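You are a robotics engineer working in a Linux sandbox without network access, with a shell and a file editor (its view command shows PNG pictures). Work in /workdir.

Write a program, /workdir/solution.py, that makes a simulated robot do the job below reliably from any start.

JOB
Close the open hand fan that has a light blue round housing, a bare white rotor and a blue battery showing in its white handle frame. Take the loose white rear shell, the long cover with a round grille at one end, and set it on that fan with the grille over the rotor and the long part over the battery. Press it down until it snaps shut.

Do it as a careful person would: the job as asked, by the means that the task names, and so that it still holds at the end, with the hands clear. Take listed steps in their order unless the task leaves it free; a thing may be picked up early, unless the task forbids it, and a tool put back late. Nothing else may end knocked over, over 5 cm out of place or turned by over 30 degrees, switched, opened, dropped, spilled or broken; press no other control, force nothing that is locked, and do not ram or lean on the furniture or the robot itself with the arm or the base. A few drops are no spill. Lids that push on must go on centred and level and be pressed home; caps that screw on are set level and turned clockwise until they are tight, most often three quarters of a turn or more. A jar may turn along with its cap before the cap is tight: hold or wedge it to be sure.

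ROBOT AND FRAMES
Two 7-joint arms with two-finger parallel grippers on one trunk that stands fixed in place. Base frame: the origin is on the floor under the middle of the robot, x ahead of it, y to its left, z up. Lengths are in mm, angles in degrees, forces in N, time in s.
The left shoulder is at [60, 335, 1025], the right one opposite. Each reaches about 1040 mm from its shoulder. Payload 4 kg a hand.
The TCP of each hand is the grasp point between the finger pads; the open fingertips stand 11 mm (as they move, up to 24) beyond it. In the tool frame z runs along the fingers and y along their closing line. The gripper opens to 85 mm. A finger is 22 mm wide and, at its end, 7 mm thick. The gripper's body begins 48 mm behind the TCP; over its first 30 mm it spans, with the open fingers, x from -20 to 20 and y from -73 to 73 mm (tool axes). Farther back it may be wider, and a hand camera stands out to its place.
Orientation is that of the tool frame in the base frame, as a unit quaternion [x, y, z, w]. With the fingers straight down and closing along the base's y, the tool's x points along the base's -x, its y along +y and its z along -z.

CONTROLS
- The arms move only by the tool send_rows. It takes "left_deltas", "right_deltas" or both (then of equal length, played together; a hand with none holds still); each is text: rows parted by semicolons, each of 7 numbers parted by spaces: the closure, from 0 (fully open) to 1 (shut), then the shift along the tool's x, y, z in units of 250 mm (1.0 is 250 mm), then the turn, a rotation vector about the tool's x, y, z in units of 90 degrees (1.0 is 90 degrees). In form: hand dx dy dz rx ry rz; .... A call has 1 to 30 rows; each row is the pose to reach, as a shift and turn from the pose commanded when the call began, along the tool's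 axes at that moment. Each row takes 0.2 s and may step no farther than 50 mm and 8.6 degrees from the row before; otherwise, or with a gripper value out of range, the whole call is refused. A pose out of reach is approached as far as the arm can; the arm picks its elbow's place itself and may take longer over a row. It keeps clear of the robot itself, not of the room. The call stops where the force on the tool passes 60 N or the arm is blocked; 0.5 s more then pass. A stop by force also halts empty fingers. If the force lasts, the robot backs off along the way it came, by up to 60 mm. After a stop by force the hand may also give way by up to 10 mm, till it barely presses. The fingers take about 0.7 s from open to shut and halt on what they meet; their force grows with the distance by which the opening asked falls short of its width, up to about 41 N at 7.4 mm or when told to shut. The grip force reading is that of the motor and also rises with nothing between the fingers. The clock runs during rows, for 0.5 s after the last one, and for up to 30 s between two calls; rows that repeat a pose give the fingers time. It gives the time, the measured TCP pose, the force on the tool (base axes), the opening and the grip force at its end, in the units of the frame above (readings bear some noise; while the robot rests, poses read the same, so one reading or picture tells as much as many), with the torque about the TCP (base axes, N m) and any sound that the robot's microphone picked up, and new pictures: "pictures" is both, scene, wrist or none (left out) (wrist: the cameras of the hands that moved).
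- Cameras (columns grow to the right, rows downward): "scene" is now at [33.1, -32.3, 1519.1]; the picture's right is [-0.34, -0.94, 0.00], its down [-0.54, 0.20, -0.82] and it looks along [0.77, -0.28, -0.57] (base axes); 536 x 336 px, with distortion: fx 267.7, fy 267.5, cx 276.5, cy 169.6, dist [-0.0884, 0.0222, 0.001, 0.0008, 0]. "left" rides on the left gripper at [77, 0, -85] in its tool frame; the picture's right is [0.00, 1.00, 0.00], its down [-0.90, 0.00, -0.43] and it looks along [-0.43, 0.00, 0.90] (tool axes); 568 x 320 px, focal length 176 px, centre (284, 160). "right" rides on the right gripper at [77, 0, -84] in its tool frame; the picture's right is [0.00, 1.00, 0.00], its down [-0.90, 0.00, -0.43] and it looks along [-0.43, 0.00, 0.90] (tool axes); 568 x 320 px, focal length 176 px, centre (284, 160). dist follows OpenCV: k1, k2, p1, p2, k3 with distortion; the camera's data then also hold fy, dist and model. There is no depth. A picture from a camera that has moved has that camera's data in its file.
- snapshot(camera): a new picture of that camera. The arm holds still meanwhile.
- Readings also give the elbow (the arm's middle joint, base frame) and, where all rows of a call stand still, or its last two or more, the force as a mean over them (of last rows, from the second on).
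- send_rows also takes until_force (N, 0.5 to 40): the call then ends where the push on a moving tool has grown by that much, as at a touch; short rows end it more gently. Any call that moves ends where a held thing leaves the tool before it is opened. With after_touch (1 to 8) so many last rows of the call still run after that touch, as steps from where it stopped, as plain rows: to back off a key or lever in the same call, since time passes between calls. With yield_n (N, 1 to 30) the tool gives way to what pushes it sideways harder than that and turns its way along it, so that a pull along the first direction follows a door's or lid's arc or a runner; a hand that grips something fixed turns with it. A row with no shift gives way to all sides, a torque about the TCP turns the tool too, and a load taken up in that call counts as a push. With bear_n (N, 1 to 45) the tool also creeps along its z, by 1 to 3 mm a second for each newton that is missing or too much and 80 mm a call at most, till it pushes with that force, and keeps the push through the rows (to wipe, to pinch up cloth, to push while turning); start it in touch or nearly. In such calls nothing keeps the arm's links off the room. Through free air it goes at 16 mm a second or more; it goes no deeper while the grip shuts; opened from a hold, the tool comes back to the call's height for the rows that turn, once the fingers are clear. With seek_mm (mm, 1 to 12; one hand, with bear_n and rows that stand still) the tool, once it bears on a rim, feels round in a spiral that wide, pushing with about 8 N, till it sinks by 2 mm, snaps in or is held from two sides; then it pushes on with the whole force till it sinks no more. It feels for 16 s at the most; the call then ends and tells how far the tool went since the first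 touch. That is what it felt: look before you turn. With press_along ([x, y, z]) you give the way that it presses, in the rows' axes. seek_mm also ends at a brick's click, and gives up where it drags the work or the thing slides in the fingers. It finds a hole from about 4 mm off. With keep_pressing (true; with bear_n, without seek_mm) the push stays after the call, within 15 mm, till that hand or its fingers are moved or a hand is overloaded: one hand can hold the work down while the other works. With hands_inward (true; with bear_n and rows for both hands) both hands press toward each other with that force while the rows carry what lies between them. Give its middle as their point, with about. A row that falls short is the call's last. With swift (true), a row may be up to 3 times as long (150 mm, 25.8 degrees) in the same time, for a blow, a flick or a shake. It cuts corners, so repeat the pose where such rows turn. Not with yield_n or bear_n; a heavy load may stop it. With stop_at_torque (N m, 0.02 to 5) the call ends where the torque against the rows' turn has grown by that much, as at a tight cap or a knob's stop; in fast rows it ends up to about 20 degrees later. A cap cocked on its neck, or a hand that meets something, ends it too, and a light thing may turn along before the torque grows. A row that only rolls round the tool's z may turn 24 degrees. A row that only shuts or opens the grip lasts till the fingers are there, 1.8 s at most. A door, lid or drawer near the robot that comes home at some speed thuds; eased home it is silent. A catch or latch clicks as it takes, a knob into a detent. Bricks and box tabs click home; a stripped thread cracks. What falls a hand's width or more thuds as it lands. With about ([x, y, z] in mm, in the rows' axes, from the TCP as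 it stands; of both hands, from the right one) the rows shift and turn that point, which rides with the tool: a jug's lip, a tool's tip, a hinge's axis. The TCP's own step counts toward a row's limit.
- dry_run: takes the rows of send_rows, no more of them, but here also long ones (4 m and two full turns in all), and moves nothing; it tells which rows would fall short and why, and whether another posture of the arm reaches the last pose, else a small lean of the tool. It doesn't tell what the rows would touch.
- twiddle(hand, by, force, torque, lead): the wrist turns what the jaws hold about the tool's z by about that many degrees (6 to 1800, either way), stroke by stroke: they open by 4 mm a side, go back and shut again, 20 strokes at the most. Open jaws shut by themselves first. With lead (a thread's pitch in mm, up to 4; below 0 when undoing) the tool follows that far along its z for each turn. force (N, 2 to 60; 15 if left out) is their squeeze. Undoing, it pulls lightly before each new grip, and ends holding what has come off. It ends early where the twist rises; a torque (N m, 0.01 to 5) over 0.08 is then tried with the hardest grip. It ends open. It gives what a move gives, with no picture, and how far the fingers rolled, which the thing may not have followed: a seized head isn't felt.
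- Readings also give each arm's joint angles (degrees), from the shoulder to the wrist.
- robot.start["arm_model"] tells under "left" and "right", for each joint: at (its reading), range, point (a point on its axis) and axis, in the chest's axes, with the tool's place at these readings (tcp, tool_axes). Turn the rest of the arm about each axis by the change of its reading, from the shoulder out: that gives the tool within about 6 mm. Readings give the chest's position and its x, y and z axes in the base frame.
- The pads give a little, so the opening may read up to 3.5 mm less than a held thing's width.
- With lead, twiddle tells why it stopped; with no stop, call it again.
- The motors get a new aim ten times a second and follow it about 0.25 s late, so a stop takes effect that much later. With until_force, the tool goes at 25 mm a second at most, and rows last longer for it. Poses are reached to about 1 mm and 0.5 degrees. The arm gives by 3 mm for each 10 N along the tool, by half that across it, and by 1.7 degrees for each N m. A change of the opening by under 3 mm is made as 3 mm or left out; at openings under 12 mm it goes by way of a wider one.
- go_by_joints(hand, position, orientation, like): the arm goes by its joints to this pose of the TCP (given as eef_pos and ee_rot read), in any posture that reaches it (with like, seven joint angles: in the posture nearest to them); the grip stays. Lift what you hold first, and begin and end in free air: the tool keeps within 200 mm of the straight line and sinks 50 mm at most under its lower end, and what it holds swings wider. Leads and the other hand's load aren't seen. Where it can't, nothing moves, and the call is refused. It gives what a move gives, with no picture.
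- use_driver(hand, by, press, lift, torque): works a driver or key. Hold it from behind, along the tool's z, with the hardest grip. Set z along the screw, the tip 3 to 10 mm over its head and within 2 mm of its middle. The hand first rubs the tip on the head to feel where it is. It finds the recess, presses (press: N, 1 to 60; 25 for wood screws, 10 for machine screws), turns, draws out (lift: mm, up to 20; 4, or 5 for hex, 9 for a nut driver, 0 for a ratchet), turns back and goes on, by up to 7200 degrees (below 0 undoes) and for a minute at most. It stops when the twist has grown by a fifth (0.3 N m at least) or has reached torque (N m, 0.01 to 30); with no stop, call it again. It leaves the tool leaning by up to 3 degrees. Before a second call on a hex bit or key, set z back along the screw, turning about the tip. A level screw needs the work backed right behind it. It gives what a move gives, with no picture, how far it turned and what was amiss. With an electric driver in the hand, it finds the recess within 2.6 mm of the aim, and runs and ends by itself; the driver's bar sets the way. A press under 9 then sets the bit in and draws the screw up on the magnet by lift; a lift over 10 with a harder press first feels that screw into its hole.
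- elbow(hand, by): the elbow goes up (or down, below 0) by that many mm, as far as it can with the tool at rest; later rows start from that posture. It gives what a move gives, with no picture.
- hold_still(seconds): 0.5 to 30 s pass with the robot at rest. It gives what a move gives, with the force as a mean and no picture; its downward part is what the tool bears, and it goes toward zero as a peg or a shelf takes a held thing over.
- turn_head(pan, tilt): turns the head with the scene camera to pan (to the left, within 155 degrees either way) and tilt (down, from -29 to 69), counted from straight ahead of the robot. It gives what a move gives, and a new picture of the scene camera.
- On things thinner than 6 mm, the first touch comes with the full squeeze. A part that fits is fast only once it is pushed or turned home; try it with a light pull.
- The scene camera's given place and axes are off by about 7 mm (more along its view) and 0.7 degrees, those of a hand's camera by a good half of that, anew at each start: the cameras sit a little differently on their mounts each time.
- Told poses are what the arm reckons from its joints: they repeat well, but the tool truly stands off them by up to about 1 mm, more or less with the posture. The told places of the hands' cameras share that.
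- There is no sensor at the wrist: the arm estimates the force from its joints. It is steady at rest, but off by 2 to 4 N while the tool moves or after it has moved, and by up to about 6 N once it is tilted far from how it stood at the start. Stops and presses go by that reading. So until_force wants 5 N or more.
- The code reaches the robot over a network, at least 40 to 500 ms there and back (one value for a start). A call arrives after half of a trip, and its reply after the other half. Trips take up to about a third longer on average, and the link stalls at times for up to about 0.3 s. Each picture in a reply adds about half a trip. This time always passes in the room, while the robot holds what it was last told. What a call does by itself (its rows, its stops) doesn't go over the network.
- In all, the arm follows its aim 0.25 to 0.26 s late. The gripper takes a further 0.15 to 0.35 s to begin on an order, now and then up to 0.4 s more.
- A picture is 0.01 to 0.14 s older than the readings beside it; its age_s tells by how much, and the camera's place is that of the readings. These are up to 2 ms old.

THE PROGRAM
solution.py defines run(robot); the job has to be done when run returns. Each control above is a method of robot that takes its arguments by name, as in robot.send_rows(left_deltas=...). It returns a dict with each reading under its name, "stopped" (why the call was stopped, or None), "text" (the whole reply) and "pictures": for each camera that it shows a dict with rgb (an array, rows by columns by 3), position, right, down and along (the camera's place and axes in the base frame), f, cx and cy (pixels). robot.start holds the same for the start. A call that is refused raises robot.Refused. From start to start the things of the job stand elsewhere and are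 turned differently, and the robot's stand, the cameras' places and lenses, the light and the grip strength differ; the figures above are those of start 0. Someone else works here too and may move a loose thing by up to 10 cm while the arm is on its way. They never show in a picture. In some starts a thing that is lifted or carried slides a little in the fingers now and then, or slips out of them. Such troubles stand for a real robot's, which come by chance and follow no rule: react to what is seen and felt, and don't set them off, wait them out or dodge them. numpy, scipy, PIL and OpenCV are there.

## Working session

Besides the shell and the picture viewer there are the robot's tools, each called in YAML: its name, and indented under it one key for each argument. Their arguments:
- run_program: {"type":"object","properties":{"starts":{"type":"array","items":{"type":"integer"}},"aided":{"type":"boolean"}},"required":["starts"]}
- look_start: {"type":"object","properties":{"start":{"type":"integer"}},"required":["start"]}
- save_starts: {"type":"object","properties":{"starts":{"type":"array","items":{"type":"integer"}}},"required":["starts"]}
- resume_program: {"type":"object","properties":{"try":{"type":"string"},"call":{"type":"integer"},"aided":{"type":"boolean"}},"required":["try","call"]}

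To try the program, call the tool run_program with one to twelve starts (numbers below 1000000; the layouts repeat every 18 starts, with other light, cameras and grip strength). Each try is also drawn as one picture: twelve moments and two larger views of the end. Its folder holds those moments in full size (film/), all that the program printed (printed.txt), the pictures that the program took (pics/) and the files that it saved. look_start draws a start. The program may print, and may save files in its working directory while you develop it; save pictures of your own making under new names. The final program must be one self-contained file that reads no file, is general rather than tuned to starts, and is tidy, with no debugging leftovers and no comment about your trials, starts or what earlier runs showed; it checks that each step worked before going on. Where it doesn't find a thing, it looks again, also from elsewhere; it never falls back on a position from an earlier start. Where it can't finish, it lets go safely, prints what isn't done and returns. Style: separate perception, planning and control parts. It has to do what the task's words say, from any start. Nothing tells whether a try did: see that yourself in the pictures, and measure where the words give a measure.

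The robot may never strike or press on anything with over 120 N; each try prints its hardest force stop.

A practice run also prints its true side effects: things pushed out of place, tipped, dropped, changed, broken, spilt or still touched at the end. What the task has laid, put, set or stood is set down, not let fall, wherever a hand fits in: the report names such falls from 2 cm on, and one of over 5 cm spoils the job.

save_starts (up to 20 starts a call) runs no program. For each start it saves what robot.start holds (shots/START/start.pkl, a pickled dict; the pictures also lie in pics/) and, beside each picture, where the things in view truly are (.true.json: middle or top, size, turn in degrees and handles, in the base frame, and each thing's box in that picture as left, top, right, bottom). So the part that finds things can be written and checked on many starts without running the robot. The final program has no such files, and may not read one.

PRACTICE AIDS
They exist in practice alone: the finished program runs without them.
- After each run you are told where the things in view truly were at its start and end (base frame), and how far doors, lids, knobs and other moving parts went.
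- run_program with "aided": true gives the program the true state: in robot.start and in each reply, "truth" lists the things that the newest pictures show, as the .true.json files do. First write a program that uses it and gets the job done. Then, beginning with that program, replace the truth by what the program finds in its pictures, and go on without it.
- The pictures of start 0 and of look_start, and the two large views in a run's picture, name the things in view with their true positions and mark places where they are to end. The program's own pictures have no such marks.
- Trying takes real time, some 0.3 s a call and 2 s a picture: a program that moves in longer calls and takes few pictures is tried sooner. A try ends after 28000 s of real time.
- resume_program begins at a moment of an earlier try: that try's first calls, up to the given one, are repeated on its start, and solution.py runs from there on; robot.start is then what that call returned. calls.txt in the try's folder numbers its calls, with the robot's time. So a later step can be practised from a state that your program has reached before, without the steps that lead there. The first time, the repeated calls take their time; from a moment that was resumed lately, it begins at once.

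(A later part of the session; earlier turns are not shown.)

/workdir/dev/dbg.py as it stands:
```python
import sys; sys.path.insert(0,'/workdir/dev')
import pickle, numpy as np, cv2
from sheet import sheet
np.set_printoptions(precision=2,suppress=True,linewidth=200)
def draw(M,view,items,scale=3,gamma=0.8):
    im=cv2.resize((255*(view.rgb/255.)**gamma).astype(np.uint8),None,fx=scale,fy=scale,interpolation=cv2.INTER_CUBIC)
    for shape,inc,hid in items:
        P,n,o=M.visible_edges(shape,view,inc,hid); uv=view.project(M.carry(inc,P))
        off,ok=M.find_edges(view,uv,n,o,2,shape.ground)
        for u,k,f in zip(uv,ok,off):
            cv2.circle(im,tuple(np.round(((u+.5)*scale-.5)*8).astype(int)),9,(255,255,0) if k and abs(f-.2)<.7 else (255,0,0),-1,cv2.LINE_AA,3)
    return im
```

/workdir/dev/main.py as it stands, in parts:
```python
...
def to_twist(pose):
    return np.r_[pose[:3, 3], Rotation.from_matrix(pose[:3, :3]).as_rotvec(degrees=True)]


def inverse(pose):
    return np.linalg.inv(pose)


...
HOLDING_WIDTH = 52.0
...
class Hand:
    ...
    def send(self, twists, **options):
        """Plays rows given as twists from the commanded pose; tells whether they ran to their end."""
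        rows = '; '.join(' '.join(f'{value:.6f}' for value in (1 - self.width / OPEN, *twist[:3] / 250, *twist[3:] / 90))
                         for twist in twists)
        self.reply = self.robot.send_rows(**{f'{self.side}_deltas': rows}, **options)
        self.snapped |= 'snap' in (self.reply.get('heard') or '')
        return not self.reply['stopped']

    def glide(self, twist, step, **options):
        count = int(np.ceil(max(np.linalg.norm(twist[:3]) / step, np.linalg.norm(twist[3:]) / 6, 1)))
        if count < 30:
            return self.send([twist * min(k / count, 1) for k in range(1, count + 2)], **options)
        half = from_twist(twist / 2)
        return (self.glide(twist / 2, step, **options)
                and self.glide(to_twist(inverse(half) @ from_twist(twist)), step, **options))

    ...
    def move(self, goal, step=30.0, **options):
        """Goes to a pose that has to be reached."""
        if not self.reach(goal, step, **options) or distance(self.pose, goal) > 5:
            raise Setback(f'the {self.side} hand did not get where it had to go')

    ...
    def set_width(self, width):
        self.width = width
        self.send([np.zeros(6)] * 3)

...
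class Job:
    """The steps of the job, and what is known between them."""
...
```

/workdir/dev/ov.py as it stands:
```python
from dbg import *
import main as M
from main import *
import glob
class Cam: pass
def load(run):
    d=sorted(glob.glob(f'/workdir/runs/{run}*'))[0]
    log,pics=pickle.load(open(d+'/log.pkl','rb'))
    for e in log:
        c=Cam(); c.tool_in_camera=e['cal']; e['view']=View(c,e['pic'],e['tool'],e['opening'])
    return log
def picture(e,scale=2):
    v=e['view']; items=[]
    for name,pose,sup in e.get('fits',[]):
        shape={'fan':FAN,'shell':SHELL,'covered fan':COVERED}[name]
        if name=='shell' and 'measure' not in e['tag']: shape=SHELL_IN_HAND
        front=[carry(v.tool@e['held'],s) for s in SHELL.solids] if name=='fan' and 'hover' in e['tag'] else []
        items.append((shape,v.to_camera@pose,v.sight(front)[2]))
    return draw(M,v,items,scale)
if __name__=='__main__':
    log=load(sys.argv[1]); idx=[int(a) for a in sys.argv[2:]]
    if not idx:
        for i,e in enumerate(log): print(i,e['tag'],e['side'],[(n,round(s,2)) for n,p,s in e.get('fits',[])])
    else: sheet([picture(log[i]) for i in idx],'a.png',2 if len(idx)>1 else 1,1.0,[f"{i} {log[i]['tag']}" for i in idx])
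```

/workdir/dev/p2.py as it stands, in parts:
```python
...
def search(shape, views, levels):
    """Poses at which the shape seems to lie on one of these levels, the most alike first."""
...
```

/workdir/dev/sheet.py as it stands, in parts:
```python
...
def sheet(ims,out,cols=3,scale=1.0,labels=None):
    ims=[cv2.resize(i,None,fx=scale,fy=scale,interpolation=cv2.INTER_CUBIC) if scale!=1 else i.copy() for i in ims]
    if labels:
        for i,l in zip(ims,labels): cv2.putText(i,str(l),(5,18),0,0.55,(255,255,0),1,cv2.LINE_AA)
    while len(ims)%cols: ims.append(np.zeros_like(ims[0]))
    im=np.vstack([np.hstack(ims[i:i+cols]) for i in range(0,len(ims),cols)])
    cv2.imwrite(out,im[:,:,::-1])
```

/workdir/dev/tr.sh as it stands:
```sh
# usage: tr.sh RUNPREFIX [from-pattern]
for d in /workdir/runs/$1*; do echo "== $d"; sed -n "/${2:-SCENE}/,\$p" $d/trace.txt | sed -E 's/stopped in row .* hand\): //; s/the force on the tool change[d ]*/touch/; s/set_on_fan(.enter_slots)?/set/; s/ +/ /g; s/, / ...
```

run_program:
  starts: [15,16,17,31,32,33,34,35]
  aided: true

```text
start 15: the program ran to its end; ended at 74 s after 47 calls; force stops 0; side effects: none; picture: runs/028_start15/film.png
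truly, at the start (base frame, mm): handle frame middle [786.0, -72.0, 781.0], turned -88.0 degrees; box lid middle [775.0, -374.0, 881.0], turned to 100.0 degrees (shut 0.0, open 170.0); packed fan box middle [775.0, -218.0, 799.0], turned -90.0 degrees; rear shell middle [733.0, 120.0, 779.0], turned -90.0 degrees; battery cell middle [751.0, -73.0, 777.0], turned -88.0 degrees; empty fan box middle [775.0, -328.0, 799.0], turned -90.0 degrees; driver lever middle [831.0, 303.0, 802.0], turned to -0.0 degrees (shut 0.0, open 7.0); electric screwdriver middle [822.0, 300.0, 778.0], turned -71.0 degrees; fan rotor middle [836.0, -70.0, 796.0], turned to 0.0 degrees (shut 0.0, open 360.0); open hand fan middle [838.0, -70.0, 776.0], turned -88.0 degrees
truly, at the end (base frame, mm): handle frame middle [789.0, -72.0, 781.0], turned -89.0 degrees; rear shell middle [788.0, -72.0, 793.0], turned -88.0 degrees; fan rotor middle [838.0, -71.0, 796.0], turned to 0.0 degrees (shut 0.0, open 360.0); battery cell middle [754.0, -73.0, 777.0], turned -89.0 degrees; open hand fan middle [841.0, -71.0, 776.0], turned -89.0 degrees; packed fan box middle [775.0, -218.0, 799.0], turned -90.0 degrees; charger switch middle [969.0, -112.0, 787.0], turned to -0.0 degrees (shut 0.0, open 20.0); rubber stamp middle [935.0, -198.0, 798.0], turned -90.0 degrees; cell charger middle [995.0, -90.0, 780.0], turned -90.0 degrees; empty fan box middle [775.0, -328.0, 799.0], turned -90.0 degrees; box lid middle [775.0, -374.0, 881.0], turned to 100.0 degrees (shut 0.0, open 170.0); second left small parts cabinet drawer middle [1075.0, -235.0, 935.0], slid to 0.0 (shut 0.0, open 125.0); cell charger cord middle [1066.0, -50.0, 769.0]; top left small parts cabinet drawer middle [1075.0, -235.0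, 1008.0], slid to 0.0 (shut 0.0, open 125.0); third left small parts cabinet drawer middle [1075.0, -235.0, 862.0], slid to 0.0 (shut 0.0, open 125.0); cell charger plug middle [1112.0, -10.0, 830.0], turned -90.0 degrees
truly, parts that move: box lid turns from 0 (shut) to 170 (open) degrees: 100 at the start, 100 to 100 on the way, 100 at the end; driver lever turns from 0 (shut) to 7 (open) degrees: -0 at the start, -0 to -0 on the way, -0 at the end; fan rotor turns from 0 (shut) to 360 (open) degrees: 0 at the start, 0 to 0 on the way, 0 at the end; top left small parts cabinet drawer slides from 0 (shut) to 125 (open) mm: 0 at the start, 0 to 0 on the way, 0 at the end; second left small parts cabinet drawer slides from 0 (shut) to 125 (open) mm: 0 at the start, 0 to 0 on the way, 0 at the end; third left small parts cabinet drawer slides from 0 (shut) to 125 (open) mm: 0 at the start, 0 to 0 on the way, 0 at the end; top second small parts cabinet drawer slides from 0 (shut) to 125 (open) mm: 0 at the start, 0 to 0 on the way, 0 at the end; charger switch turns from 0 (shut) to 20 (open) degrees: -0 at the start, -0 to -0 on the way, -0 at the end
The shell has snapped shut on the fan.

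start 16: the program ran to its end; ended at 87 s after 47 calls; force stops 0; side effects: none; picture: runs/028_start16/film.png
truly, at the start (base frame, mm): handle frame middle [786.0, -72.0, 781.0], turned -88.0 degrees; rear shell middle [733.0, 120.0, 779.0], turned -90.0 degrees; box lid middle [724.0, -411.0, 881.0], turned to 100.0 degrees (shut 0.0, open 170.0); packed fan box middle [724.0, -255.0, 799.0], turned -90.0 degrees; empty fan box middle [724.0, -365.0, 799.0], turned -90.0 degrees; driver lever middle [831.0, 303.0, 802.0], turned to -0.0 degrees (shut 0.0, open 7.0); electric screwdriver middle [822.0, 300.0, 778.0], turned -71.0 degrees; battery cell middle [751.0, -73.0, 777.0], turned -88.0 degrees
truly, at the end (base frame, mm): handle frame middle [788.0, -72.0, 781.0], turned -89.0 degrees; rear shell middle [788.0, -72.0, 793.0], turned -88.0 degrees; fan rotor middle [838.0, -70.0, 796.0], turned to -0.0 degrees (shut 0.0, open 360.0); battery cell middle [754.0, -72.0, 777.0], turned -89.0 degrees; open hand fan middle [841.0, -70.0, 776.0], turned -89.0 degrees; packed fan box middle [724.0, -255.0, 799.0], turned -90.0 degrees; charger switch middle [969.0, -112.0, 787.0], turned to -0.0 degrees (shut 0.0, open 20.0); rubber stamp middle [884.0, -235.0, 798.0], turned -90.0 degrees; cell charger middle [995.0, -90.0, 780.0], turned -90.0 degrees; second left small parts cabinet drawer middle [1075.0, -235.0, 935.0], slid to 0.0 (shut 0.0, open 125.0); cell charger cord middle [1066.0, -50.0, 769.0]; empty fan box middle [724.0, -365.0, 799.0], turned -90.0 degrees; top left small parts cabinet drawer middle [1075.0, -235.0, 1008.0], slid to 0.0 (shut 0.0, open 125.0); third left small parts cabinet drawer middle [1075.0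, -235.0, 862.0], slid to 0.0 (shut 0.0, open 125.0); cell charger plug middle [1112.0, -10.0, 830.0], turned -90.0 degrees; box lid middle [724.0, -411.0, 881.0], turned to 100.0 degrees (shut 0.0, open 170.0)
truly, parts that move: box lid turns from 0 (shut) to 170 (open) degrees: 100 at the start, 100 to 100 on the way, 100 at the end; driver lever turns from 0 (shut) to 7 (open) degrees: -0 at the start, -0 to -0 on the way, -0 at the end; fan rotor turns from 0 (shut) to 360 (open) degrees: 0 at the start, 0 to 0 on the way, -0 at the end; charger switch turns from 0 (shut) to 20 (open) degrees: -0 at the start, -0 to -0 on the way, -0 at the end; top left small parts cabinet drawer slides from 0 (shut) to 125 (open) mm: 0 at the start, 0 to 0 on the way, 0 at the end; second left small parts cabinet drawer slides from 0 (shut) to 125 (open) mm: 0 at the start, 0 to 0 on the way, 0 at the end; third left small parts cabinet drawer slides from 0 (shut) to 125 (open) mm: 0 at the start, 0 to 0 on the way, 0 at the end; bottom left small parts cabinet drawer slides from 0 (shut) to 125 (open) mm: 0 at the start, 0 to 0 on the way, 0 at the end
The shell has snapped shut on the fan.

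start 17: the program ran to its end; ended at 78 s after 48 calls; force stops 0; side effects: none; picture: runs/028_start17/film.png
truly, at the start (base frame, mm): handle frame middle [786.0, -72.0, 781.0], turned -88.0 degrees; packed fan box middle [724.0, -255.0, 799.0], turned -90.0 degrees; box lid middle [724.0, -411.0, 881.0], turned to 100.0 degrees (shut 0.0, open 170.0); rear shell middle [733.0, 120.0, 779.0], turned -90.0 degrees; battery cell middle [751.0, -73.0, 777.0], turned -88.0 degrees; empty fan box middle [724.0, -365.0, 799.0], turned -90.0 degrees; driver lever middle [831.0, 303.0, 802.0], turned to -0.0 degrees (shut 0.0, open 7.0); fan rotor middle [836.0, -70.0, 796.0], turned to 0.0 degrees (shut 0.0, open 360.0); electric screwdriver middle [822.0, 300.0, 778.0], turned -71.0 degrees; open hand fan middle [838.0, -70.0, 776.0], turned -88.0 degrees; rubber stamp middle [884.0, -235.0, 798.0], turned -90.0 degrees
truly, at the end (base frame, mm): handle frame middle [788.0, -72.0, 781.0], turned -87.0 degrees; rear shell middle [788.0, -71.0, 793.0], turned -88.0 degrees; fan rotor middle [838.0, -69.0, 796.0], turned to 0.0 degrees (shut 0.0, open 360.0); battery cell middle [753.0, -73.0, 777.0], turned -87.0 degrees; open hand fan middle [840.0, -69.0, 776.0], turned -87.0 degrees; packed fan box middle [724.0, -255.0, 799.0], turned -90.0 degrees; charger switch middle [969.0, -112.0, 787.0], turned to -0.0 degrees (shut 0.0, open 20.0); rubber stamp middle [884.0, -235.0, 798.0], turned -90.0 degrees; cell charger middle [995.0, -90.0, 780.0], turned -90.0 degrees; cell charger cord middle [1066.0, -50.0, 769.0]; second left small parts cabinet drawer middle [1075.0, -235.0, 935.0], slid to 0.0 (shut 0.0, open 125.0); empty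 fan box middle [724.0, -365.0, 799.0], turned -90.0 degrees; top left small parts cabinet drawer middle [1075.0, -235.0, 1008.0], slid to 0.0 (shut 0.0, open 125.0); third left small parts cabinet drawer middle [1075.0, -235.0, 862.0], slid to 0.0 (shut 0.0, open 125.0); cell charger plug middle [1112.0, -10.0, 830.0], turned -90.0 degrees; box lid middle [724.0, -411.0, 881.0], turned to 100.0 degrees (shut 0.0, open 170.0)
truly, parts that move: box lid turns from 0 (shut) to 170 (open) degrees: 100 at the start, 100 to 100 on the way, 100 at the end; driver lever turns from 0 (shut) to 7 (open) degrees: -0 at the start, -0 to -0 on the way, -0 at the end; fan rotor turns from 0 (shut) to 360 (open) degrees: 0 at the start, 0 to 0.1 on the way, 0 at the end; charger switch turns from 0 (shut) to 20 (open) degrees: -0 at the start, -0 to -0 on the way, -0 at the end; top left small parts cabinet drawer slides from 0 (shut) to 125 (open) mm: 0 at the start, 0 to 0 on the way, 0 at the end; second left small parts cabinet drawer slides from 0 (shut) to 125 (open) mm: 0 at the start, 0 to 0 on the way, 0 at the end; third left small parts cabinet drawer slides from 0 (shut) to 125 (open) mm: 0 at the start, 0 to 0 on the way, 0 at the end; bottom left small parts cabinet drawer slides from 0 (shut) to 125 (open) mm: 0 at the start, 0 to 0 on the way, 0 at the end
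The shell has snapped shut on the fan.

start 31: the program ran to its end; ended at 76 s after 47 calls; force stops 0; side effects: none; picture: runs/028_start31/film.png
truly, at the start (base frame, mm): handle frame middle [786.0, -72.0, 781.0], turned -88.0 degrees; box lid middle [775.0, -358.0, 881.0], turned to 100.0 degrees (shut 0.0, open 170.0); packed fan box middle [775.0, -202.0, 799.0], turned -90.0 degrees; empty fan box middle [775.0, -312.0, 799.0], turned -90.0 degrees; rear shell middle [733.0, 120.0, 779.0], turned -90.0 degrees; battery cell middle [751.0, -73.0, 777.0], turned -88.0 degrees; driver lever middle [831.0, 303.0, 802.0], turned to -0.0 degrees (shut 0.0, open 7.0); electric screwdriver middle [822.0, 300.0, 778.0], turned -71.0 degrees; fan rotor middle [836.0, -70.0, 796.0], turned to 0.0 degrees (shut 0.0, open 360.0); wiping cloth middle [741.0, -512.0, 763.0], its own corners [[663.0, -439.0, 767.0], [669.0, -586.0, 763.0], [816.0, -584.0, 764.0], [810.0, -436.0, 763.0]], 100% lying open; open hand fan middle [838.0, -70.0, 776.0], turned -88.0 degrees
truly, at the end (base frame, mm): handle frame middle [788.0, -72.0, 781.0], turned -88.0 degrees; rear shell middle [788.0, -71.0, 793.0], turned -88.0 degrees; fan rotor middle [838.0, -70.0, 796.0], turned to 0.0 degrees (shut 0.0, open 360.0); battery cell middle [754.0, -73.0, 777.0], turned -88.0 degrees; open hand fan middle [841.0, -70.0, 776.0], turned -88.0 degrees; packed fan box middle [775.0, -202.0, 799.0], turned -90.0 degrees; rubber stamp middle [935.0, -182.0, 798.0], turned -90.0 degrees; charger switch middle [969.0, -112.0, 787.0], turned to -0.0 degrees (shut 0.0, open 20.0); cell charger middle [995.0, -90.0, 780.0], turned -90.0 degrees; empty fan box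 middle [775.0, -312.0, 799.0], turned -90.0 degrees; box lid middle [775.0, -358.0, 881.0], turned to 100.0 degrees (shut 0.0, open 170.0); second left small parts cabinet drawer middle [1075.0, -234.0, 935.0], slid to 0.0 (shut 0.0, open 125.0); cell charger cord middle [1066.0, -50.0, 769.0]; top left small parts cabinet drawer middle [1075.0, -234.0, 1008.0], slid to 0.0 (shut 0.0, open 125.0); third left small parts cabinet drawer middle [1075.0, -234.0, 862.0], slid to 0.0 (shut 0.0, open 125.0); cell charger plug middle [1112.0, -10.0, 830.0], turned -90.0 degrees
truly, parts that move: box lid turns from 0 (shut) to 170 (open) degrees: 100 at the start, 100 to 100 on the way, 100 at the end; driver lever turns from 0 (shut) to 7 (open) degrees: -0 at the start, -0 to -0 on the way, -0 at the end; fan rotor turns from 0 (shut) to 360 (open) degrees: 0 at the start, 0 to 0 on the way, 0 at the end; charger switch turns from 0 (shut) to 20 (open) degrees: -0 at the start, -0 to -0 on the way, -0 at the end; top left small parts cabinet drawer slides from 0 (shut) to 125 (open) mm: 0 at the start, 0 to 0 on the way, 0 at the end; second left small parts cabinet drawer slides from 0 (shut) to 125 (open) mm: 0 at the start, 0 to 0 on the way, 0 at the end; third left small parts cabinet drawer slides from 0 (shut) to 125 (open) mm: 0 at the start, 0 to 0 on the way, 0 at the end; fan button slides from 0 (shut) to 1 (open) mm: -0 at the start, -0 to -0 on the way, -0 at the end
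The shell has snapped shut on the fan.

start 32: the program ran to its end; ended at 99 s after 48 calls; force stops 0; side effects: none; picture: runs/028_start32/film.png
truly, at the start (base frame, mm): handle frame middle [786.0, -22.0, 781.0], turned -88.0 degrees; packed fan box middle [742.0, -205.0, 799.0], turned -90.0 degrees; box lid middle [742.0, -361.0, 881.0], turned to 100.0 degrees (shut 0.0, open 170.0); empty fan box middle [742.0, -315.0, 799.0], turned -90.0 degrees; battery cell middle [751.0, -23.0, 777.0], turned -88.0 degrees; rear shell middle [733.0, 170.0, 779.0], turned -90.0 degrees; fan rotor middle [836.0, -20.0, 796.0], turned to 0.0 degrees (shut 0.0, open 360.0); open hand fan middle [838.0, -20.0, 776.0], turned -88.0 degrees; wiping cloth middle [741.0, -463.0, 763.0], its own corners [[663.0, -389.0, 767.0], [669.0, -536.0, 763.0], [816.0, -534.0, 764.0], [810.0, -386.0, 763.0]], 100% lying open; rubber stamp middle [902.0, -185.0, 798.0], turned -90.0 degrees
truly, at the end (base frame, mm): handle frame middle [790.0, -21.0, 781.0], turned -87.0 degrees; rear shell middle [790.0, -21.0, 793.0], turned -87.0 degrees; fan rotor middle [840.0, -19.0, 796.0], turned to 1.5 degrees (shut 0.0, open 360.0); battery cell middle [755.0, -23.0, 777.0], turned -87.0 degrees; open hand fan middle [843.0, -18.0, 776.0], turned -87.0 degrees; packed fan box middle [742.0, -205.0, 799.0], turned -90.0 degrees; charger switch middle [969.0, -62.0, 787.0], turned to -0.0 degrees (shut 0.0, open 20.0); rubber stamp middle [902.0, -185.0, 798.0], turned -90.0 degrees; cell charger middle [995.0, -40.0, 780.0], turned -90.0 degrees; cell charger cord middle [1066.0, 0.0, 769.0]; second left small parts cabinet drawer middle [1075.0, -185.0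, 935.0], slid to 0.0 (shut 0.0, open 125.0); empty fan box middle [742.0, -315.0, 799.0], turned -90.0 degrees; top left small parts cabinet drawer middle [1075.0, -185.0, 1008.0], slid to 0.0 (shut 0.0, open 125.0); third left small parts cabinet drawer middle [1075.0, -185.0, 862.0], slid to 0.0 (shut 0.0, open 125.0); cell charger plug middle [1112.0, 40.0, 830.0], turned -90.0 degrees; box lid middle [742.0, -361.0, 881.0], turned to 100.0 degrees (shut 0.0, open 170.0)
truly, parts that move: box lid turns from 0 (shut) to 170 (open) degrees: 100 at the start, 100 to 100 on the way, 100 at the end; fan rotor turns from 0 (shut) to 360 (open) degrees: 0 at the start, 0 to 1.6 on the way, 1.5 at the end; charger switch turns from 0 (shut) to 20 (open) degrees: -0 at the start, -0 to -0 on the way, -0 at the end; top left small parts cabinet drawer slides from 0 (shut) to 125 (open) mm: 0 at the start, 0 to 0 on the way, 0 at the end; second left small parts cabinet drawer slides from 0 (shut) to 125 (open) mm: 0 at the start, 0 to 0 on the way, 0 at the end; third left small parts cabinet drawer slides from 0 (shut) to 125 (open) mm: 0 at the start, 0 to 0 on the way, 0 at the end; driver lever turns from 0 (shut) to 7 (open) degrees: -0 at the start, -0 to -0 on the way, -0 at the end; bottom left small parts cabinet drawer slides from 0 (shut) to 125 (open) mm: 0 at the start, 0 to 0 on the way, 0 at the end
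The shell has snapped shut on the fan.

start 33: the program ran to its end; ended at 77 s after 47 calls; force stops 0; side effects: none; picture: runs/028_start33/film.png
truly, at the start (base frame, mm): handle frame middle [786.0, -72.0, 781.0], turned -88.0 degrees; rear shell middle [733.0, 120.0, 779.0], turned -90.0 degrees; battery cell middle [751.0, -73.0, 777.0], turned -88.0 degrees; packed fan box middle [775.0, -218.0, 799.0], turned -90.0 degrees; box lid middle [775.0, -374.0, 881.0], turned to 100.0 degrees (shut 0.0, open 170.0); empty fan box middle [775.0, -328.0, 799.0], turned -90.0 degrees; fan rotor middle [836.0, -70.0, 796.0], turned to 0.0 degrees (shut 0.0, open 360.0); driver lever middle [831.0, 303.0, 802.0], turned to -0.0 degrees (shut 0.0, open 7.0); electric screwdriver middle [822.0, 300.0, 778.0], turned -71.0 degrees; open hand fan middle [838.0, -70.0, 776.0], turned -88.0 degrees
truly, at the end (base frame, mm): handle frame middle [789.0, -71.0, 781.0], turned -89.0 degrees; rear shell middle [789.0, -71.0, 793.0], turned -88.0 degrees; fan rotor middle [839.0, -70.0, 796.0], turned to 0.4 degrees (shut 0.0, open 360.0); battery cell middle [754.0, -72.0, 777.0], turned -89.0 degrees; open hand fan middle [842.0, -70.0, 776.0], turned -89.0 degrees; packed fan box middle [775.0, -218.0, 799.0], turned -90.0 degrees; charger switch middle [969.0, -112.0, 787.0], turned to -0.0 degrees (shut 0.0, open 20.0); rubber stamp middle [935.0, -198.0, 798.0], turned -90.0 degrees; cell charger middle [995.0, -90.0, 780.0], turned -90.0 degrees; empty fan box middle [775.0, -328.0, 799.0], turned -90.0 degrees; box lid middle [775.0, -374.0, 881.0], turned to 100.0 degrees (shut 0.0, open 170.0); cell charger cord middle [1066.0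, -50.0, 769.0]; second left small parts cabinet drawer middle [1075.0, -235.0, 935.0], slid to 0.0 (shut 0.0, open 125.0); top left small parts cabinet drawer middle [1075.0, -235.0, 1008.0], slid to 0.0 (shut 0.0, open 125.0); third left small parts cabinet drawer middle [1075.0, -235.0, 862.0], slid to 0.0 (shut 0.0, open 125.0); cell charger plug middle [1112.0, -10.0, 830.0], turned -90.0 degrees
truly, parts that move: box lid turns from 0 (shut) to 170 (open) degrees: 100 at the start, 100 to 100 on the way, 100 at the end; fan rotor turns from 0 (shut) to 360 (open) degrees: 0 at the start, 0 to 0.4 on the way, 0.4 at the end; driver lever turns from 0 (shut) to 7 (open) degrees: -0 at the start, -0 to -0 on the way, -0 at the end; charger switch turns from 0 (shut) to 20 (open) degrees: -0 at the start, -0 to -0 on the way, -0 at the end; top left small parts cabinet drawer slides from 0 (shut) to 125 (open) mm: 0 at the start, 0 to 0 on the way, 0 at the end; second left small parts cabinet drawer slides from 0 (shut) to 125 (open) mm: 0 at the start, 0 to 0 on the way, 0 at the end; third left small parts cabinet drawer slides from 0 (shut) to 125 (open) mm: 0 at the start, 0 to 0 on the way, 0 at the end; bottom left small parts cabinet drawer slides from 0 (shut) to 125 (open) mm: 0 at the start, 0 to 0 on the way, 0 at the end
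The shell has snapped shut on the fan.

start 34: the program ran to its end; ended at 85 s after 47 calls; force stops 0; side effects: none; picture: runs/028_start34/film.png
truly, at the start (base frame, mm): handle frame middle [786.0, -72.0, 781.0], turned -88.0 degrees; packed fan box middle [724.0, -255.0, 799.0], turned -90.0 degrees; box lid middle [724.0, -411.0, 881.0], turned to 100.0 degrees (shut 0.0, open 170.0); empty fan box middle [724.0, -365.0, 799.0], turned -90.0 degrees; battery cell middle [751.0, -73.0, 777.0], turned -88.0 degrees; rear shell middle [733.0, 120.0, 779.0], turned -90.0 degrees; fan rotor middle [836.0, -70.0, 796.0], turned to 0.0 degrees (shut 0.0, open 360.0); driver lever middle [831.0, 303.0, 802.0], turned to -0.0 degrees (shut 0.0, open 7.0); electric screwdriver middle [822.0, 300.0, 778.0], turned -71.0 degrees; open hand fan middle [838.0, -70.0, 776.0], turned -88.0 degrees; rubber stamp middle [884.0, -235.0, 798.0], turned -90.0 degrees
truly, at the end (base frame, mm): handle frame middle [789.0, -72.0, 781.0], turned -89.0 degrees; rear shell middle [789.0, -72.0, 793.0], turned -89.0 degrees; fan rotor middle [839.0, -71.0, 796.0], turned to -0.2 degrees (shut 0.0, open 360.0); battery cell middle [754.0, -73.0, 777.0], turned -89.0 degrees; open hand fan middle [841.0, -71.0, 776.0], turned -89.0 degrees; packed fan box middle [724.0, -255.0, 799.0], turned -90.0 degrees; charger switch middle [969.0, -112.0, 787.0], turned to -0.0 degrees (shut 0.0, open 20.0); rubber stamp middle [884.0, -235.0, 798.0], turned -90.0 degrees; cell charger middle [995.0, -90.0, 780.0], turned -90.0 degrees; second left small parts cabinet drawer middle [1075.0, -234.0, 935.0], slid to 0.0 (shut 0.0, open 125.0); cell charger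 cord middle [1066.0, -50.0, 769.0]; empty fan box middle [724.0, -365.0, 799.0], turned -90.0 degrees; top left small parts cabinet drawer middle [1075.0, -234.0, 1008.0], slid to 0.0 (shut 0.0, open 125.0); third left small parts cabinet drawer middle [1075.0, -234.0, 862.0], slid to 0.0 (shut 0.0, open 125.0); cell charger plug middle [1112.0, -10.0, 830.0], turned -90.0 degrees; box lid middle [724.0, -411.0, 881.0], turned to 100.0 degrees (shut 0.0, open 170.0)
truly, parts that move: box lid turns from 0 (shut) to 170 (open) degrees: 100 at the start, 100 to 100 on the way, 100 at the end; fan rotor turns from 0 (shut) to 360 (open) degrees: 0 at the start, -0.2 to 0 on the way, -0.2 at the end; driver lever turns from 0 (shut) to 7 (open) degrees: -0 at the start, -0 to -0 on the way, -0 at the end; top left small parts cabinet drawer slides from 0 (shut) to 125 (open) mm: 0 at the start, 0 to 0 on the way, 0 at the end; second left small parts cabinet drawer slides from 0 (shut) to 125 (open) mm: 0 at the start, 0 to 0 on the way, 0 at the end; third left small parts cabinet drawer slides from 0 (shut) to 125 (open) mm: 0 at the start, 0 to 0 on the way, 0 at the end; top second small parts cabinet drawer slides from 0 (shut) to 125 (open) mm: 0 at the start, 0 to 0 on the way, 0 at the end; charger switch turns from 0 (shut) to 20 (open) degrees: -0 at the start, -0 to -0 on the way, -0 at the end
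The shell has snapped shut on the fan.

start 35: the program ran to its end; ended at 84 s after 47 calls; force stops 0; side effects: none; picture: runs/028_start35/film.png
truly, at the start (base frame, mm): handle frame middle [786.0, -72.0, 781.0], turned -88.0 degrees; packed fan box middle [724.0, -255.0, 799.0], turned -90.0 degrees; battery cell middle [751.0, -73.0, 777.0], turned -88.0 degrees; box lid middle [724.0, -411.0, 881.0], turned to 100.0 degrees (shut 0.0, open 170.0); empty fan box middle [724.0, -365.0, 799.0], turned -90.0 degrees; fan rotor middle [836.0, -70.0, 796.0], turned to 0.0 degrees (shut 0.0, open 360.0); open hand fan middle [838.0, -70.0, 776.0], turned -88.0 degrees; rear shell middle [733.0, 120.0, 779.0], turned -90.0 degrees; rubber stamp middle [884.0, -235.0, 798.0], turned -90.0 degrees
truly, at the end (base frame, mm): handle frame middle [789.0, -72.0, 781.0], turned -89.0 degrees; rear shell middle [789.0, -71.0, 793.0], turned -89.0 degrees; fan rotor middle [839.0, -71.0, 796.0], turned to -0.2 degrees (shut 0.0, open 360.0); battery cell middle [754.0, -72.0, 777.0], turned -89.0 degrees; open hand fan middle [842.0, -71.0, 776.0], turned -89.0 degrees; packed fan box middle [724.0, -255.0, 799.0], turned -90.0 degrees; charger switch middle [969.0, -112.0, 787.0], turned to -0.0 degrees (shut 0.0, open 20.0); rubber stamp middle [884.0, -235.0, 798.0], turned -90.0 degrees; cell charger middle [995.0, -90.0, 780.0], turned -90.0 degrees; cell charger cord middle [1066.0, -50.0, 769.0]; second left small parts cabinet drawer middle [1075.0, -235.0, 935.0], slid to 0.0 (shut 0.0, open 125.0); empty fan box middle [724.0, -365.0, 799.0], turned -90.0 degrees; top left small parts cabinet drawer middle [1075.0, -235.0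, 1008.0], slid to 0.0 (shut 0.0, open 125.0); third left small parts cabinet drawer middle [1075.0, -235.0, 862.0], slid to 0.0 (shut 0.0, open 125.0); cell charger plug middle [1112.0, -10.0, 830.0], turned -90.0 degrees; box lid middle [724.0, -411.0, 881.0], turned to 100.0 degrees (shut 0.0, open 170.0)
truly, parts that move: box lid turns from 0 (shut) to 170 (open) degrees: 100 at the start, 100 to 100 on the way, 100 at the end; fan rotor turns from 0 (shut) to 360 (open) degrees: 0 at the start, -0.2 to 0 on the way, -0.2 at the end; charger switch turns from 0 (shut) to 20 (open) degrees: -0 at the start, -0 to -0 on the way, -0 at the end; top left small parts cabinet drawer slides from 0 (shut) to 125 (open) mm: 0 at the start, 0 to 0 on the way, 0 at the end; second left small parts cabinet drawer slides from 0 (shut) to 125 (open) mm: 0 at the start, 0 to 0 on the way, 0 at the end; third left small parts cabinet drawer slides from 0 (shut) to 125 (open) mm: 0 at the start, 0 to 0 on the way, 0 at the end; driver lever turns from 0 (shut) to 7 (open) degrees: -0 at the start, -0 to -0 on the way, -0 at the end; bottom left small parts cabinet drawer slides from 0 (shut) to 125 (open) mm: 0 at the start, 0 to 0 on the way, 0 at the end
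The shell has snapped shut on the fan.
```

```bash
cd /workdir/dev; cat > sm.py <<'EOF'
# compact summary per run: grip, supports, swings, entry state, snap force
import sys,glob,re
for d in sorted(glob.glob(f'/workdir/runs/{sys.argv[1]}*')):
    try: L=open(d+'/trace.txt').read().splitlines()
    except FileNotFoundError: continue
    out=[d.split('_')[-1]]
    for l in L:
        if l.startswith('SCENE'): m=re.search(r"side='(.).*sign=(-?1), lean=(\d+)",l); out.append(''.join(f'{g} ' for g in m.groups())+'|')
        elif l.startswith('FIT'):
            m=re.match(r'FIT \S+ (.).*?\[.*?\] ([\d.]+) ?(?:\[(.*)\])?',l); s=f'{m[1]}{int(float(m[2])*100)}'
            if m[3]:
                v=[float(x) for x in m[3].split()]
                if m[1]=='c': s+=f'(x{v[0]:.0f} p{v[4]:.0f} y{v[5]:.0f})'
                elif max(abs(x) for x in v[3:])>1.5 or max(abs(x) for x in v[:3])>2: s+='('+' '.join(f'{x:.0f}' for x in v)+')'
            out.append(s)
        elif 'snap' in l and 'F [' in l: out.append('SNAP'+re.search(r'F \[.*?([\d.]+) *\]',l)[1])
        elif l.startswith(('Setback','Not')): out.append('\n   '+l)
        elif 'square_up' in l and re.search(r' o (3\d|4\d)\.',l): out.append('pinch'+re.search(r' o ([\d.]+)',l)[1])
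        elif 'stopped' in l and 'press' not in l: out.append('STOP:'+l.split()[1])
    print(' '.join(out))
EOF
python3 sm.py 028; cd ..; sh dev/tr.sh 028_start32 "hover fan" | cut -c1-150 | tail -n +6 | head -32
```

```text
start15 r 1 30 | f71 s91 s87 s85 s83 f95 s83 f95 s82 s80 c90(x-4 p2 y1) pinch33.9 SNAP16.3
start16 r 1 30 | f83(-1 -0 2 0 -1 -1) s90 s86 s89 s79 f97 s88 f97 s84 s85 c80(x-2 p-1 y0) pinch33.8 SNAP17.1
start17 r 1 30 | f70 s92 s84 s83 s74 f94 s81 f92 s80 s77 c93(x-2 p0 y1) pinch33.9 SNAP20.9
start31 r 1 30 | f92 s80 s77 s83 s80 f84 s76 f83 s75 s79 c82(x-2 p-1 y0) pinch34.0 SNAP19.4
start32 r 1 36 | f75 s100 s81 s87 s73 f91 s91 f89 s86 s91 c70(x-3 p3 y1) pinch33.9 SNAP21.4
start33 r 1 30 | f72 s99 s86 s91 s84 f97 s92 f96 s87 s89 c80(x-2 p-1 y-0) pinch34.0 SNAP15.3
start34 r 1 30 | f79 s97 s87 s88 s80 f99 s83 f97 s84 s84 c80(x-3 p-1 y0) pinch33.8 SNAP16.4
start35 r 1 30 | f73 s98 s84 s83 s74 f96 s78 f90 s78 s82 c82(x-1 p-2 y-0) pinch34.0 SNAP14.9
 43.8 set r [ 0.2 3.6 20.1 -3.7 -0. -0.4] F [-2.8 0. -2.1] o 59.7 27.3 frame[786,-22,781]2/7 shell[786,-16,811]1/8
FIT set shell [838.1 -16.3 808.4 1.1 -7.7 -3.8] 0.86 [ 0. 0. -0. 0. 0. 0.]
 46.1 set r [-0.7 2.8 20.2 -4.1 0.2 0.2] F [-1.6 2.4 -1.3] o 59.7 27.8 frame[786,-22,781]2/7 shell[785,-17,811]2/8
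 52.2 set r [-0.1 -0.4 7.7 0. 0.1 0.1] F [-1.3 -1.7 1.7] o 59.7 27.6 frame[786,-23,781]3/7 shell[787,-21,800]2/6
FIT set shell [839.4 -20.5 796.1 1.9 -6.7 -0.6] 0.91 [-0.2 -0.1 0. -0.5 0.9 0.3]
 55.3 set r [-2. -0.5 4.5 -0.4 0.7 0.3] F [-2.2 -1.2 4.9] o 59.3 27.4 frame[786,-23,780]4/7 shell[785,-22,798]2/5
 57.3 set r [825.7 -25.1 812.9] F [-1.5 -0.7 -0.1] o 75.3 0.1 frame[786,-23,781]4/7 shell[786,-22,797]3/4
 59.5 set r [825.5 -25.6 858.1] F [-1.6 -0.4 -0.6] o 75.3 0.1 frame[786,-23,781]4/7 shell[786,-22,797]3/4
 62.5 square_up r [733. -22.5 856.9] F [ 1.1 1.8 -0.2] o 60.5 0.0 frame[786,-23,781]4/7 shell[786,-22,797]3/4
FIT square_up covered fan [837.3 -20.7 789.2 2.7 -4.4 -0. ] 0.7 [-3.3 -0.6 1.2 0.2 3.3 1.3]
 67.1 square_up r [738. -25.5 790.8] F [-2.7 0.7 2.4] o 60.5 0.0 frame[786,-23,781]4/7 shell[786,-22,797]3/4
 69.7 square_up r [738.4 -25.2 791.2] F [-2.2 0.3 1.5] o 33.9 17.0 frame[786,-22,781]3/7 shell[786,-22,797]3/5
 71.8 square_up r [738.4 -25.2 791.3] F [-2.4 0.4 1.5] o 55.4 0.0 frame[786,-22,781]3/7 shell[786,-22,793]2/7
 74.0 square_up r [738.6 -25.3 836.1] F [-0.7 -0.3 -3.3] o 55.4 0.1 frame[786,-22,781]3/7 shell[786,-22,793]2/7
 75.9 press r [773.9 -23.9 841. ] F [-2.8 0.9 -0.5] o 0.0 35.0 frame[786,-22,781]3/7 shell[786,-22,793]2/7
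 77.9 press r [773.8 -23.2 825.9] F [-0.5 -0.1 0.5] o 0.0 35.1 frame[786,-22,781]3/7 shell[786,-22,793]2/7
 82.6 press r [787.4 -22.7 827.6] F [-4.4 -1.2 0.7] o 0.0 34.4 frame[787,-22,782]3/5 shell[788,-22,794]3/5
 84.1 press r [783.6 -23. 827.3] F [-1.9 -0.1 0.2] o 0.0 34.9 frame[787,-22,781]3/7 shell[787,-22,793]3/7
 86.0 press r [783.7 -22.7 821.4] F [-2.6 0.7 2.2] o 0.0 33.6 touchframe[787,-22,781]3/7 shell[787,-22,793]3/7
 88.5 press r [784.8 -21.9 821.1] F [-4.9 -0.9 13. ] o 0.0 33.9 frame[788,-22,780]3/7 shell[788,-21,793]3/7
 91.0 press r [785.4 -21.4 820.9] F [-3.7 -0.4 16. ] o 0.0 34.0 frame[789,-21,780]3/7 shell[789,-21,793]3/7
 93.6 press r [786.1 -21.2 821. ] F [-6.2 -1.8 21.4] o 0.0 34.0 snap frame[790,-21,780]3/7 shell[790,-20,793]3/7
The shell has snapped shut on the fan.
 96.1 withdraw r [785.4 -21.6 940.6] F [ 0.5 0.9 -0.2] o 0.0 34.3 frame[790,-21,781]3/7 shell[790,-21,793]3/7
 98.4 withdraw r [785. -22.5 941.5] F [0.7 0.5 0.3] o 84.6 0.0 frame[790,-21,781]3/7 shell[790,-21,793]3/7
```

```bash
cd /workdir/dev; cat > t9.py <<'EOF'
from ov import *
ims=[]
for run in ('028_start17','028_start32'):
    log=load(run); log[2]['fits']=log[3]['fits']
    ims+=[picture(log[k],2)[:, 250:900] for k in (2,3)]
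sheet(ims,'a.png',4,0.8,list('abcd'))
EOF
python3 t9.py
```

```text
(no output)
```

View /workdir/dev/a.png

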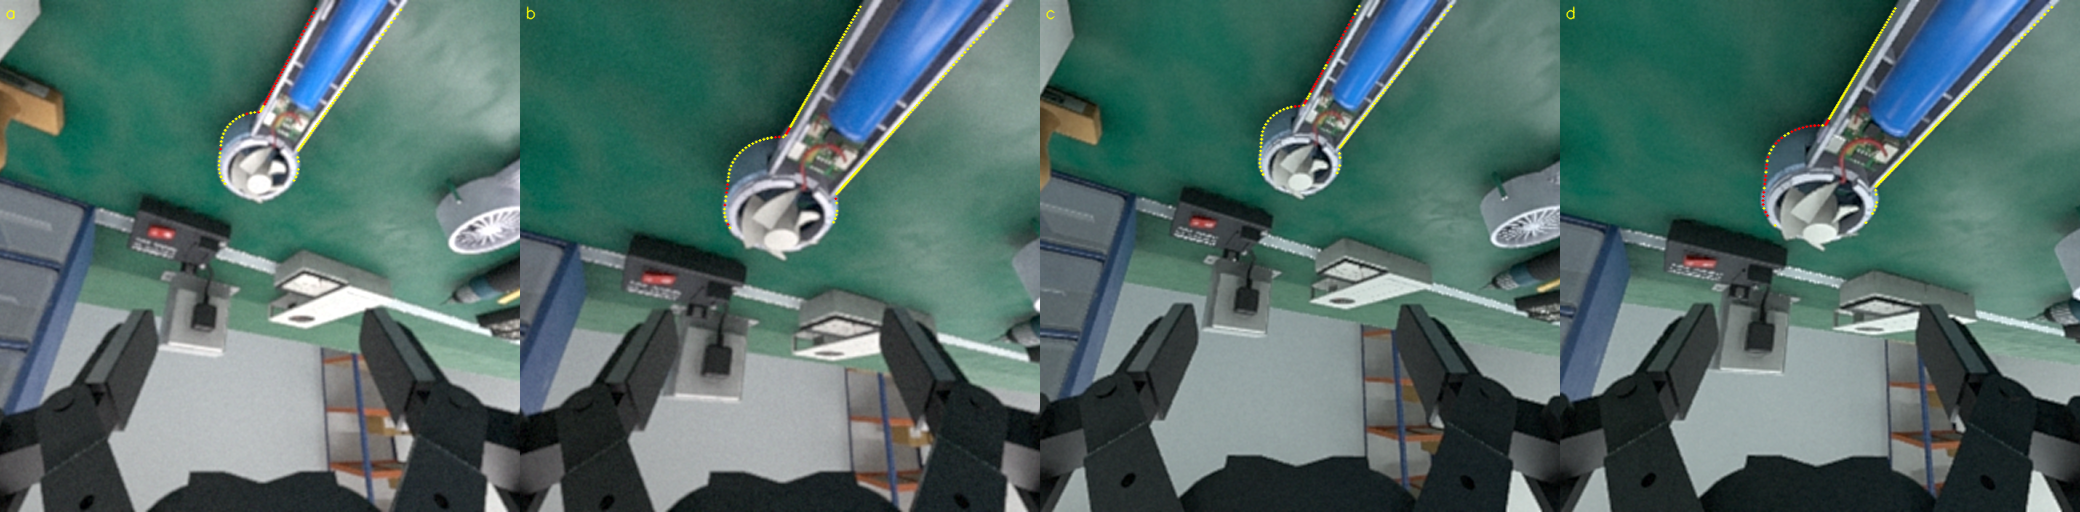

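```bash
cd /workdir/dev; cat > x2.py <<'EOF'

import os, re
_n = int(re.search(r'start(\d+)', os.getcwd() + ' start0')[1])
_mode = _n % 6; _done = []
def _drop(hand):
    _done.append(1); print('DROP', _mode)
    for w in (57, 60, 63, 66): hand.width = w; hand.send([np.zeros(6)] * 2)
    hand.set_width(HOLDING_WIDTH)
_carry = Job.carry_to
def _carry2(self, shell, step):
    if not _done:
        h = self.hand; goal = shell @ inverse(self.held); z = (inverse(self.fan) @ shell)[2, 3]
        share = {0: 0.0, 1: 0.55, 2: 0.8, 3: 0.9, 4: 1.0}.get(_mode)
        if share is not None:
            h.glide(to_twist(inverse(h.pose) @ goal) * share, step); _drop(h)
        elif z < 35:
            h.move(goal, step); _drop(h)
    return _carry(self, shell, step)
Job.carry_to = _carry2
EOF
cat main.py tail.py x2.py > ../solution.py; head -c 600 /workdir/runs/028_start35/printed.txt
```

```text
The shell has snapped shut on the fan.
```

run_program:
  starts: [36]
  aided: true

```text
start 36: the program ran to its end; ended at 117 s after 76 calls; force stops 0; side effects: none; picture: runs/029_start36/film.png
truly, at the start (base frame, mm): handle frame middle [786.0, -122.0, 781.0], turned -88.0 degrees; rear shell middle [733.0, 70.0, 779.0], turned -90.0 degrees; driver lever middle [831.0, 253.0, 802.0], turned to -0.0 degrees (shut 0.0, open 7.0); electric screwdriver middle [822.0, 250.0, 778.0], turned -71.0 degrees; battery cell middle [751.0, -123.0, 777.0], turned -88.0 degrees
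truly, at the end (base frame, mm): handle frame middle [789.0, -121.0, 781.0], turned -89.0 degrees; rear shell middle [789.0, -121.0, 793.0], turned -89.0 degrees; fan rotor middle [839.0, -120.0, 796.0], turned to 0.1 degrees (shut 0.0, open 360.0); battery cell middle [754.0, -122.0, 777.0], turned -89.0 degrees; open hand fan middle [842.0, -120.0, 776.0], turned -89.0 degrees; packed fan box middle [813.0, -305.0, 799.0], turned -90.0 degrees; charger switch middle [969.0, -162.0, 787.0], turned to -0.0 degrees (shut 0.0, open 20.0); cell charger middle [995.0, -140.0, 780.0], turned -90.0 degrees; rubber stamp middle [973.0, -285.0, 798.0], turned -90.0 degrees; empty fan box middle [813.0, -415.0, 799.0], turned -90.0 degrees; second left small parts cabinet drawer middle [1075.0, -285.0, 935.0], slid to 0.0 (shut 0.0, open 125.0); cell charger cord middle [1066.0, -100.0, 769.0]; top left small parts cabinet drawer middle [1075.0, -285.0, 1008.0], slid to 0.0 (shut 0.0, open 125.0); third left small parts cabinet drawer middle [1075.0, -285.0, 862.0], slid to 0.0 (shut 0.0, open 125.0); box lid middle [813.0, -461.0, 881.0], turned to 100.0 degrees (shut 0.0, open 170.0); cell charger plug middle [1112.0, -60.0, 830.0], turned -90.0 degrees
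truly, parts that move: driver lever turns from 0 (shut) to 7 (open) degrees: -0 at the start, -0 to -0 on the way, -0 at the end; fan rotor turns from 0 (shut) to 360 (open) degrees: 0 at the start, 0 to 0.1 on the way, 0.1 at the end; box lid turns from 0 (shut) to 170 (open) degrees: 100 at the start, 100 to 100 on the way, 100 at the end; top left small parts cabinet drawer slides from 0 (shut) to 125 (open) mm: 0 at the start, 0 to 0 on the way, 0 at the end; second left small parts cabinet drawer slides from 0 (shut) to 125 (open) mm: 0 at the start, 0 to 0 on the way, 0 at the end; charger switch turns from 0 (shut) to 20 (open) degrees: -0 at the start, -0 to -0 on the way, -0 at the end; third left small parts cabinet drawer slides from 0 (shut) to 125 (open) mm: 0 at the start, 0 to 0 on the way, 0 at the end; bottom left small parts cabinet drawer slides from 0 (shut) to 125 (open) mm: 0 at the start, 0 to 0 on the way, 0 at the end
DROP 0
Setback: the shell is not in the hand.
The shell has snapped shut on the fan.
```

```bash
cd /workdir; sh dev/tr.sh 029_start36 DROP | cut -c1-150 | head -16; grep -c . runs/029_start36/calls.txt; ls runs/029_start36; python3 -c "
import os;print(os.path.realpath('runs/029_start36'))"
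```

```text
== /workdir/runs/029_start36
DROP 0
 27.8 set.hover._carry2 r [772.8 65.7 854.7] F [-2.4 -0.8 -1.4] o 58.0 0.0 frame[786,-122,781]2/7 shell[742,61,779]-6/6
 29.3 set.hover._carry2 r [772.8 65.7 854.7] F [-2.4 -0.7 -1.4] o 61.2 0.0 frame[786,-122,781]2/7 shell[742,61,779]-6/6
 30.3 set.hover._carry2 r [772.8 65.8 854.8] F [-2.4 -0.7 -1.4] o 63.9 0.0 frame[786,-122,781]2/7 shell[742,61,779]-6/6
 31.8 set.hover._carry2 r [772.8 65.8 854.8] F [-2.4 -0.7 -1.4] o 67.2 0.0 frame[786,-122,781]2/7 shell[742,61,779]-6/6
 33.4 set.hover._carry2 r [-41.3 191.1 47.5 -0. 1.6 -2. ] F [-2.4 -0.7 -1.4] o 52.0 0.0 frame[786,-122,781]2/7 shell[742,61,779]-6/6
 36.2 set.hover._carry2 r [-0.1 0.1 42.1 -0.1 -0.2 0.1] F [-4.2 1.9 0.8] o 52.0 0.0 frame[786,-122,781]2/7 shell[742,61,779]-6/6
Setback: the shell is not in the hand.
 38.0 withdraw r [ 819.3 -124.2 855.5] F [-4.4 1.5 0.6] o 85.2 0.1 frame[786,-122,781]2/7 shell[742,61,779]-6/6
 40.0 withdraw r [ 819.2 -124. 960.4] F [-3.8 -1.5 0.6] o 85.2 0.0 frame[786,-122,781]2/7 shell[742,61,779]-6/6
 41.2 withdraw r [ 819.2 -124.1 960.1] F [-3.8 -1.4 0.6] o 85.2 0.1 frame[786,-122,781]2/7 shell[742,61,779]-6/6
 43.4 survey.look_from r [ 669.8 -140.3 1021.2] F [-1.3 1.7 -0.5] o 85.2 0.0 frame[786,-122,781]2/7 shell[742,61,779]-6/6
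 45.5 survey.look_from l [ 670. 139.6 1018.5] F [0.1 0.3 0.5] o 85.2 0.1 frame[786,-122,781]2/7 shell[742,61,779]-6/6
SCENE [ 836.9 -120. 791.1 1.9 -7. -0.3] [791.5 56.1 775.4 -5.6 -5.8 0.4] Grip(side='right',sign=1,lean=30) 3.21
 50.5 take_up l [ 500. 400.7 1051.5] F [ 1.3 -0.1 0.7] o 85.2 0.1 frame[786,-122,781]2/7 shell[742,61,779]-6/6
76
calls.txt
film
film.png
log.pkl
pics
printed.txt
solution.py
trace.txt
/workdir/runs/029_start36
```

```bash
cd /workdir/dev; python3 - <<'EOF'
p=open('x2.py').read()
p=p.replace("""_n = int(re.search(r'start(\\d+)', os.getcwd() + ' start0')[1])
_mode = _n % 6; _done = []""","""for _mode in (1, 2, 3, 4, 5, 0):
    try: os.mkdir(f'/tmp/dropmode{_mode}'); break
    except FileExistsError: pass
_done = []; print(os.getcwd())""")
open('x2.py','w').write(p)
EOF
rm -rf /tmp/dropmode*; cat main.py tail.py x2.py > ../solution.py
```

```text
(no output)
```

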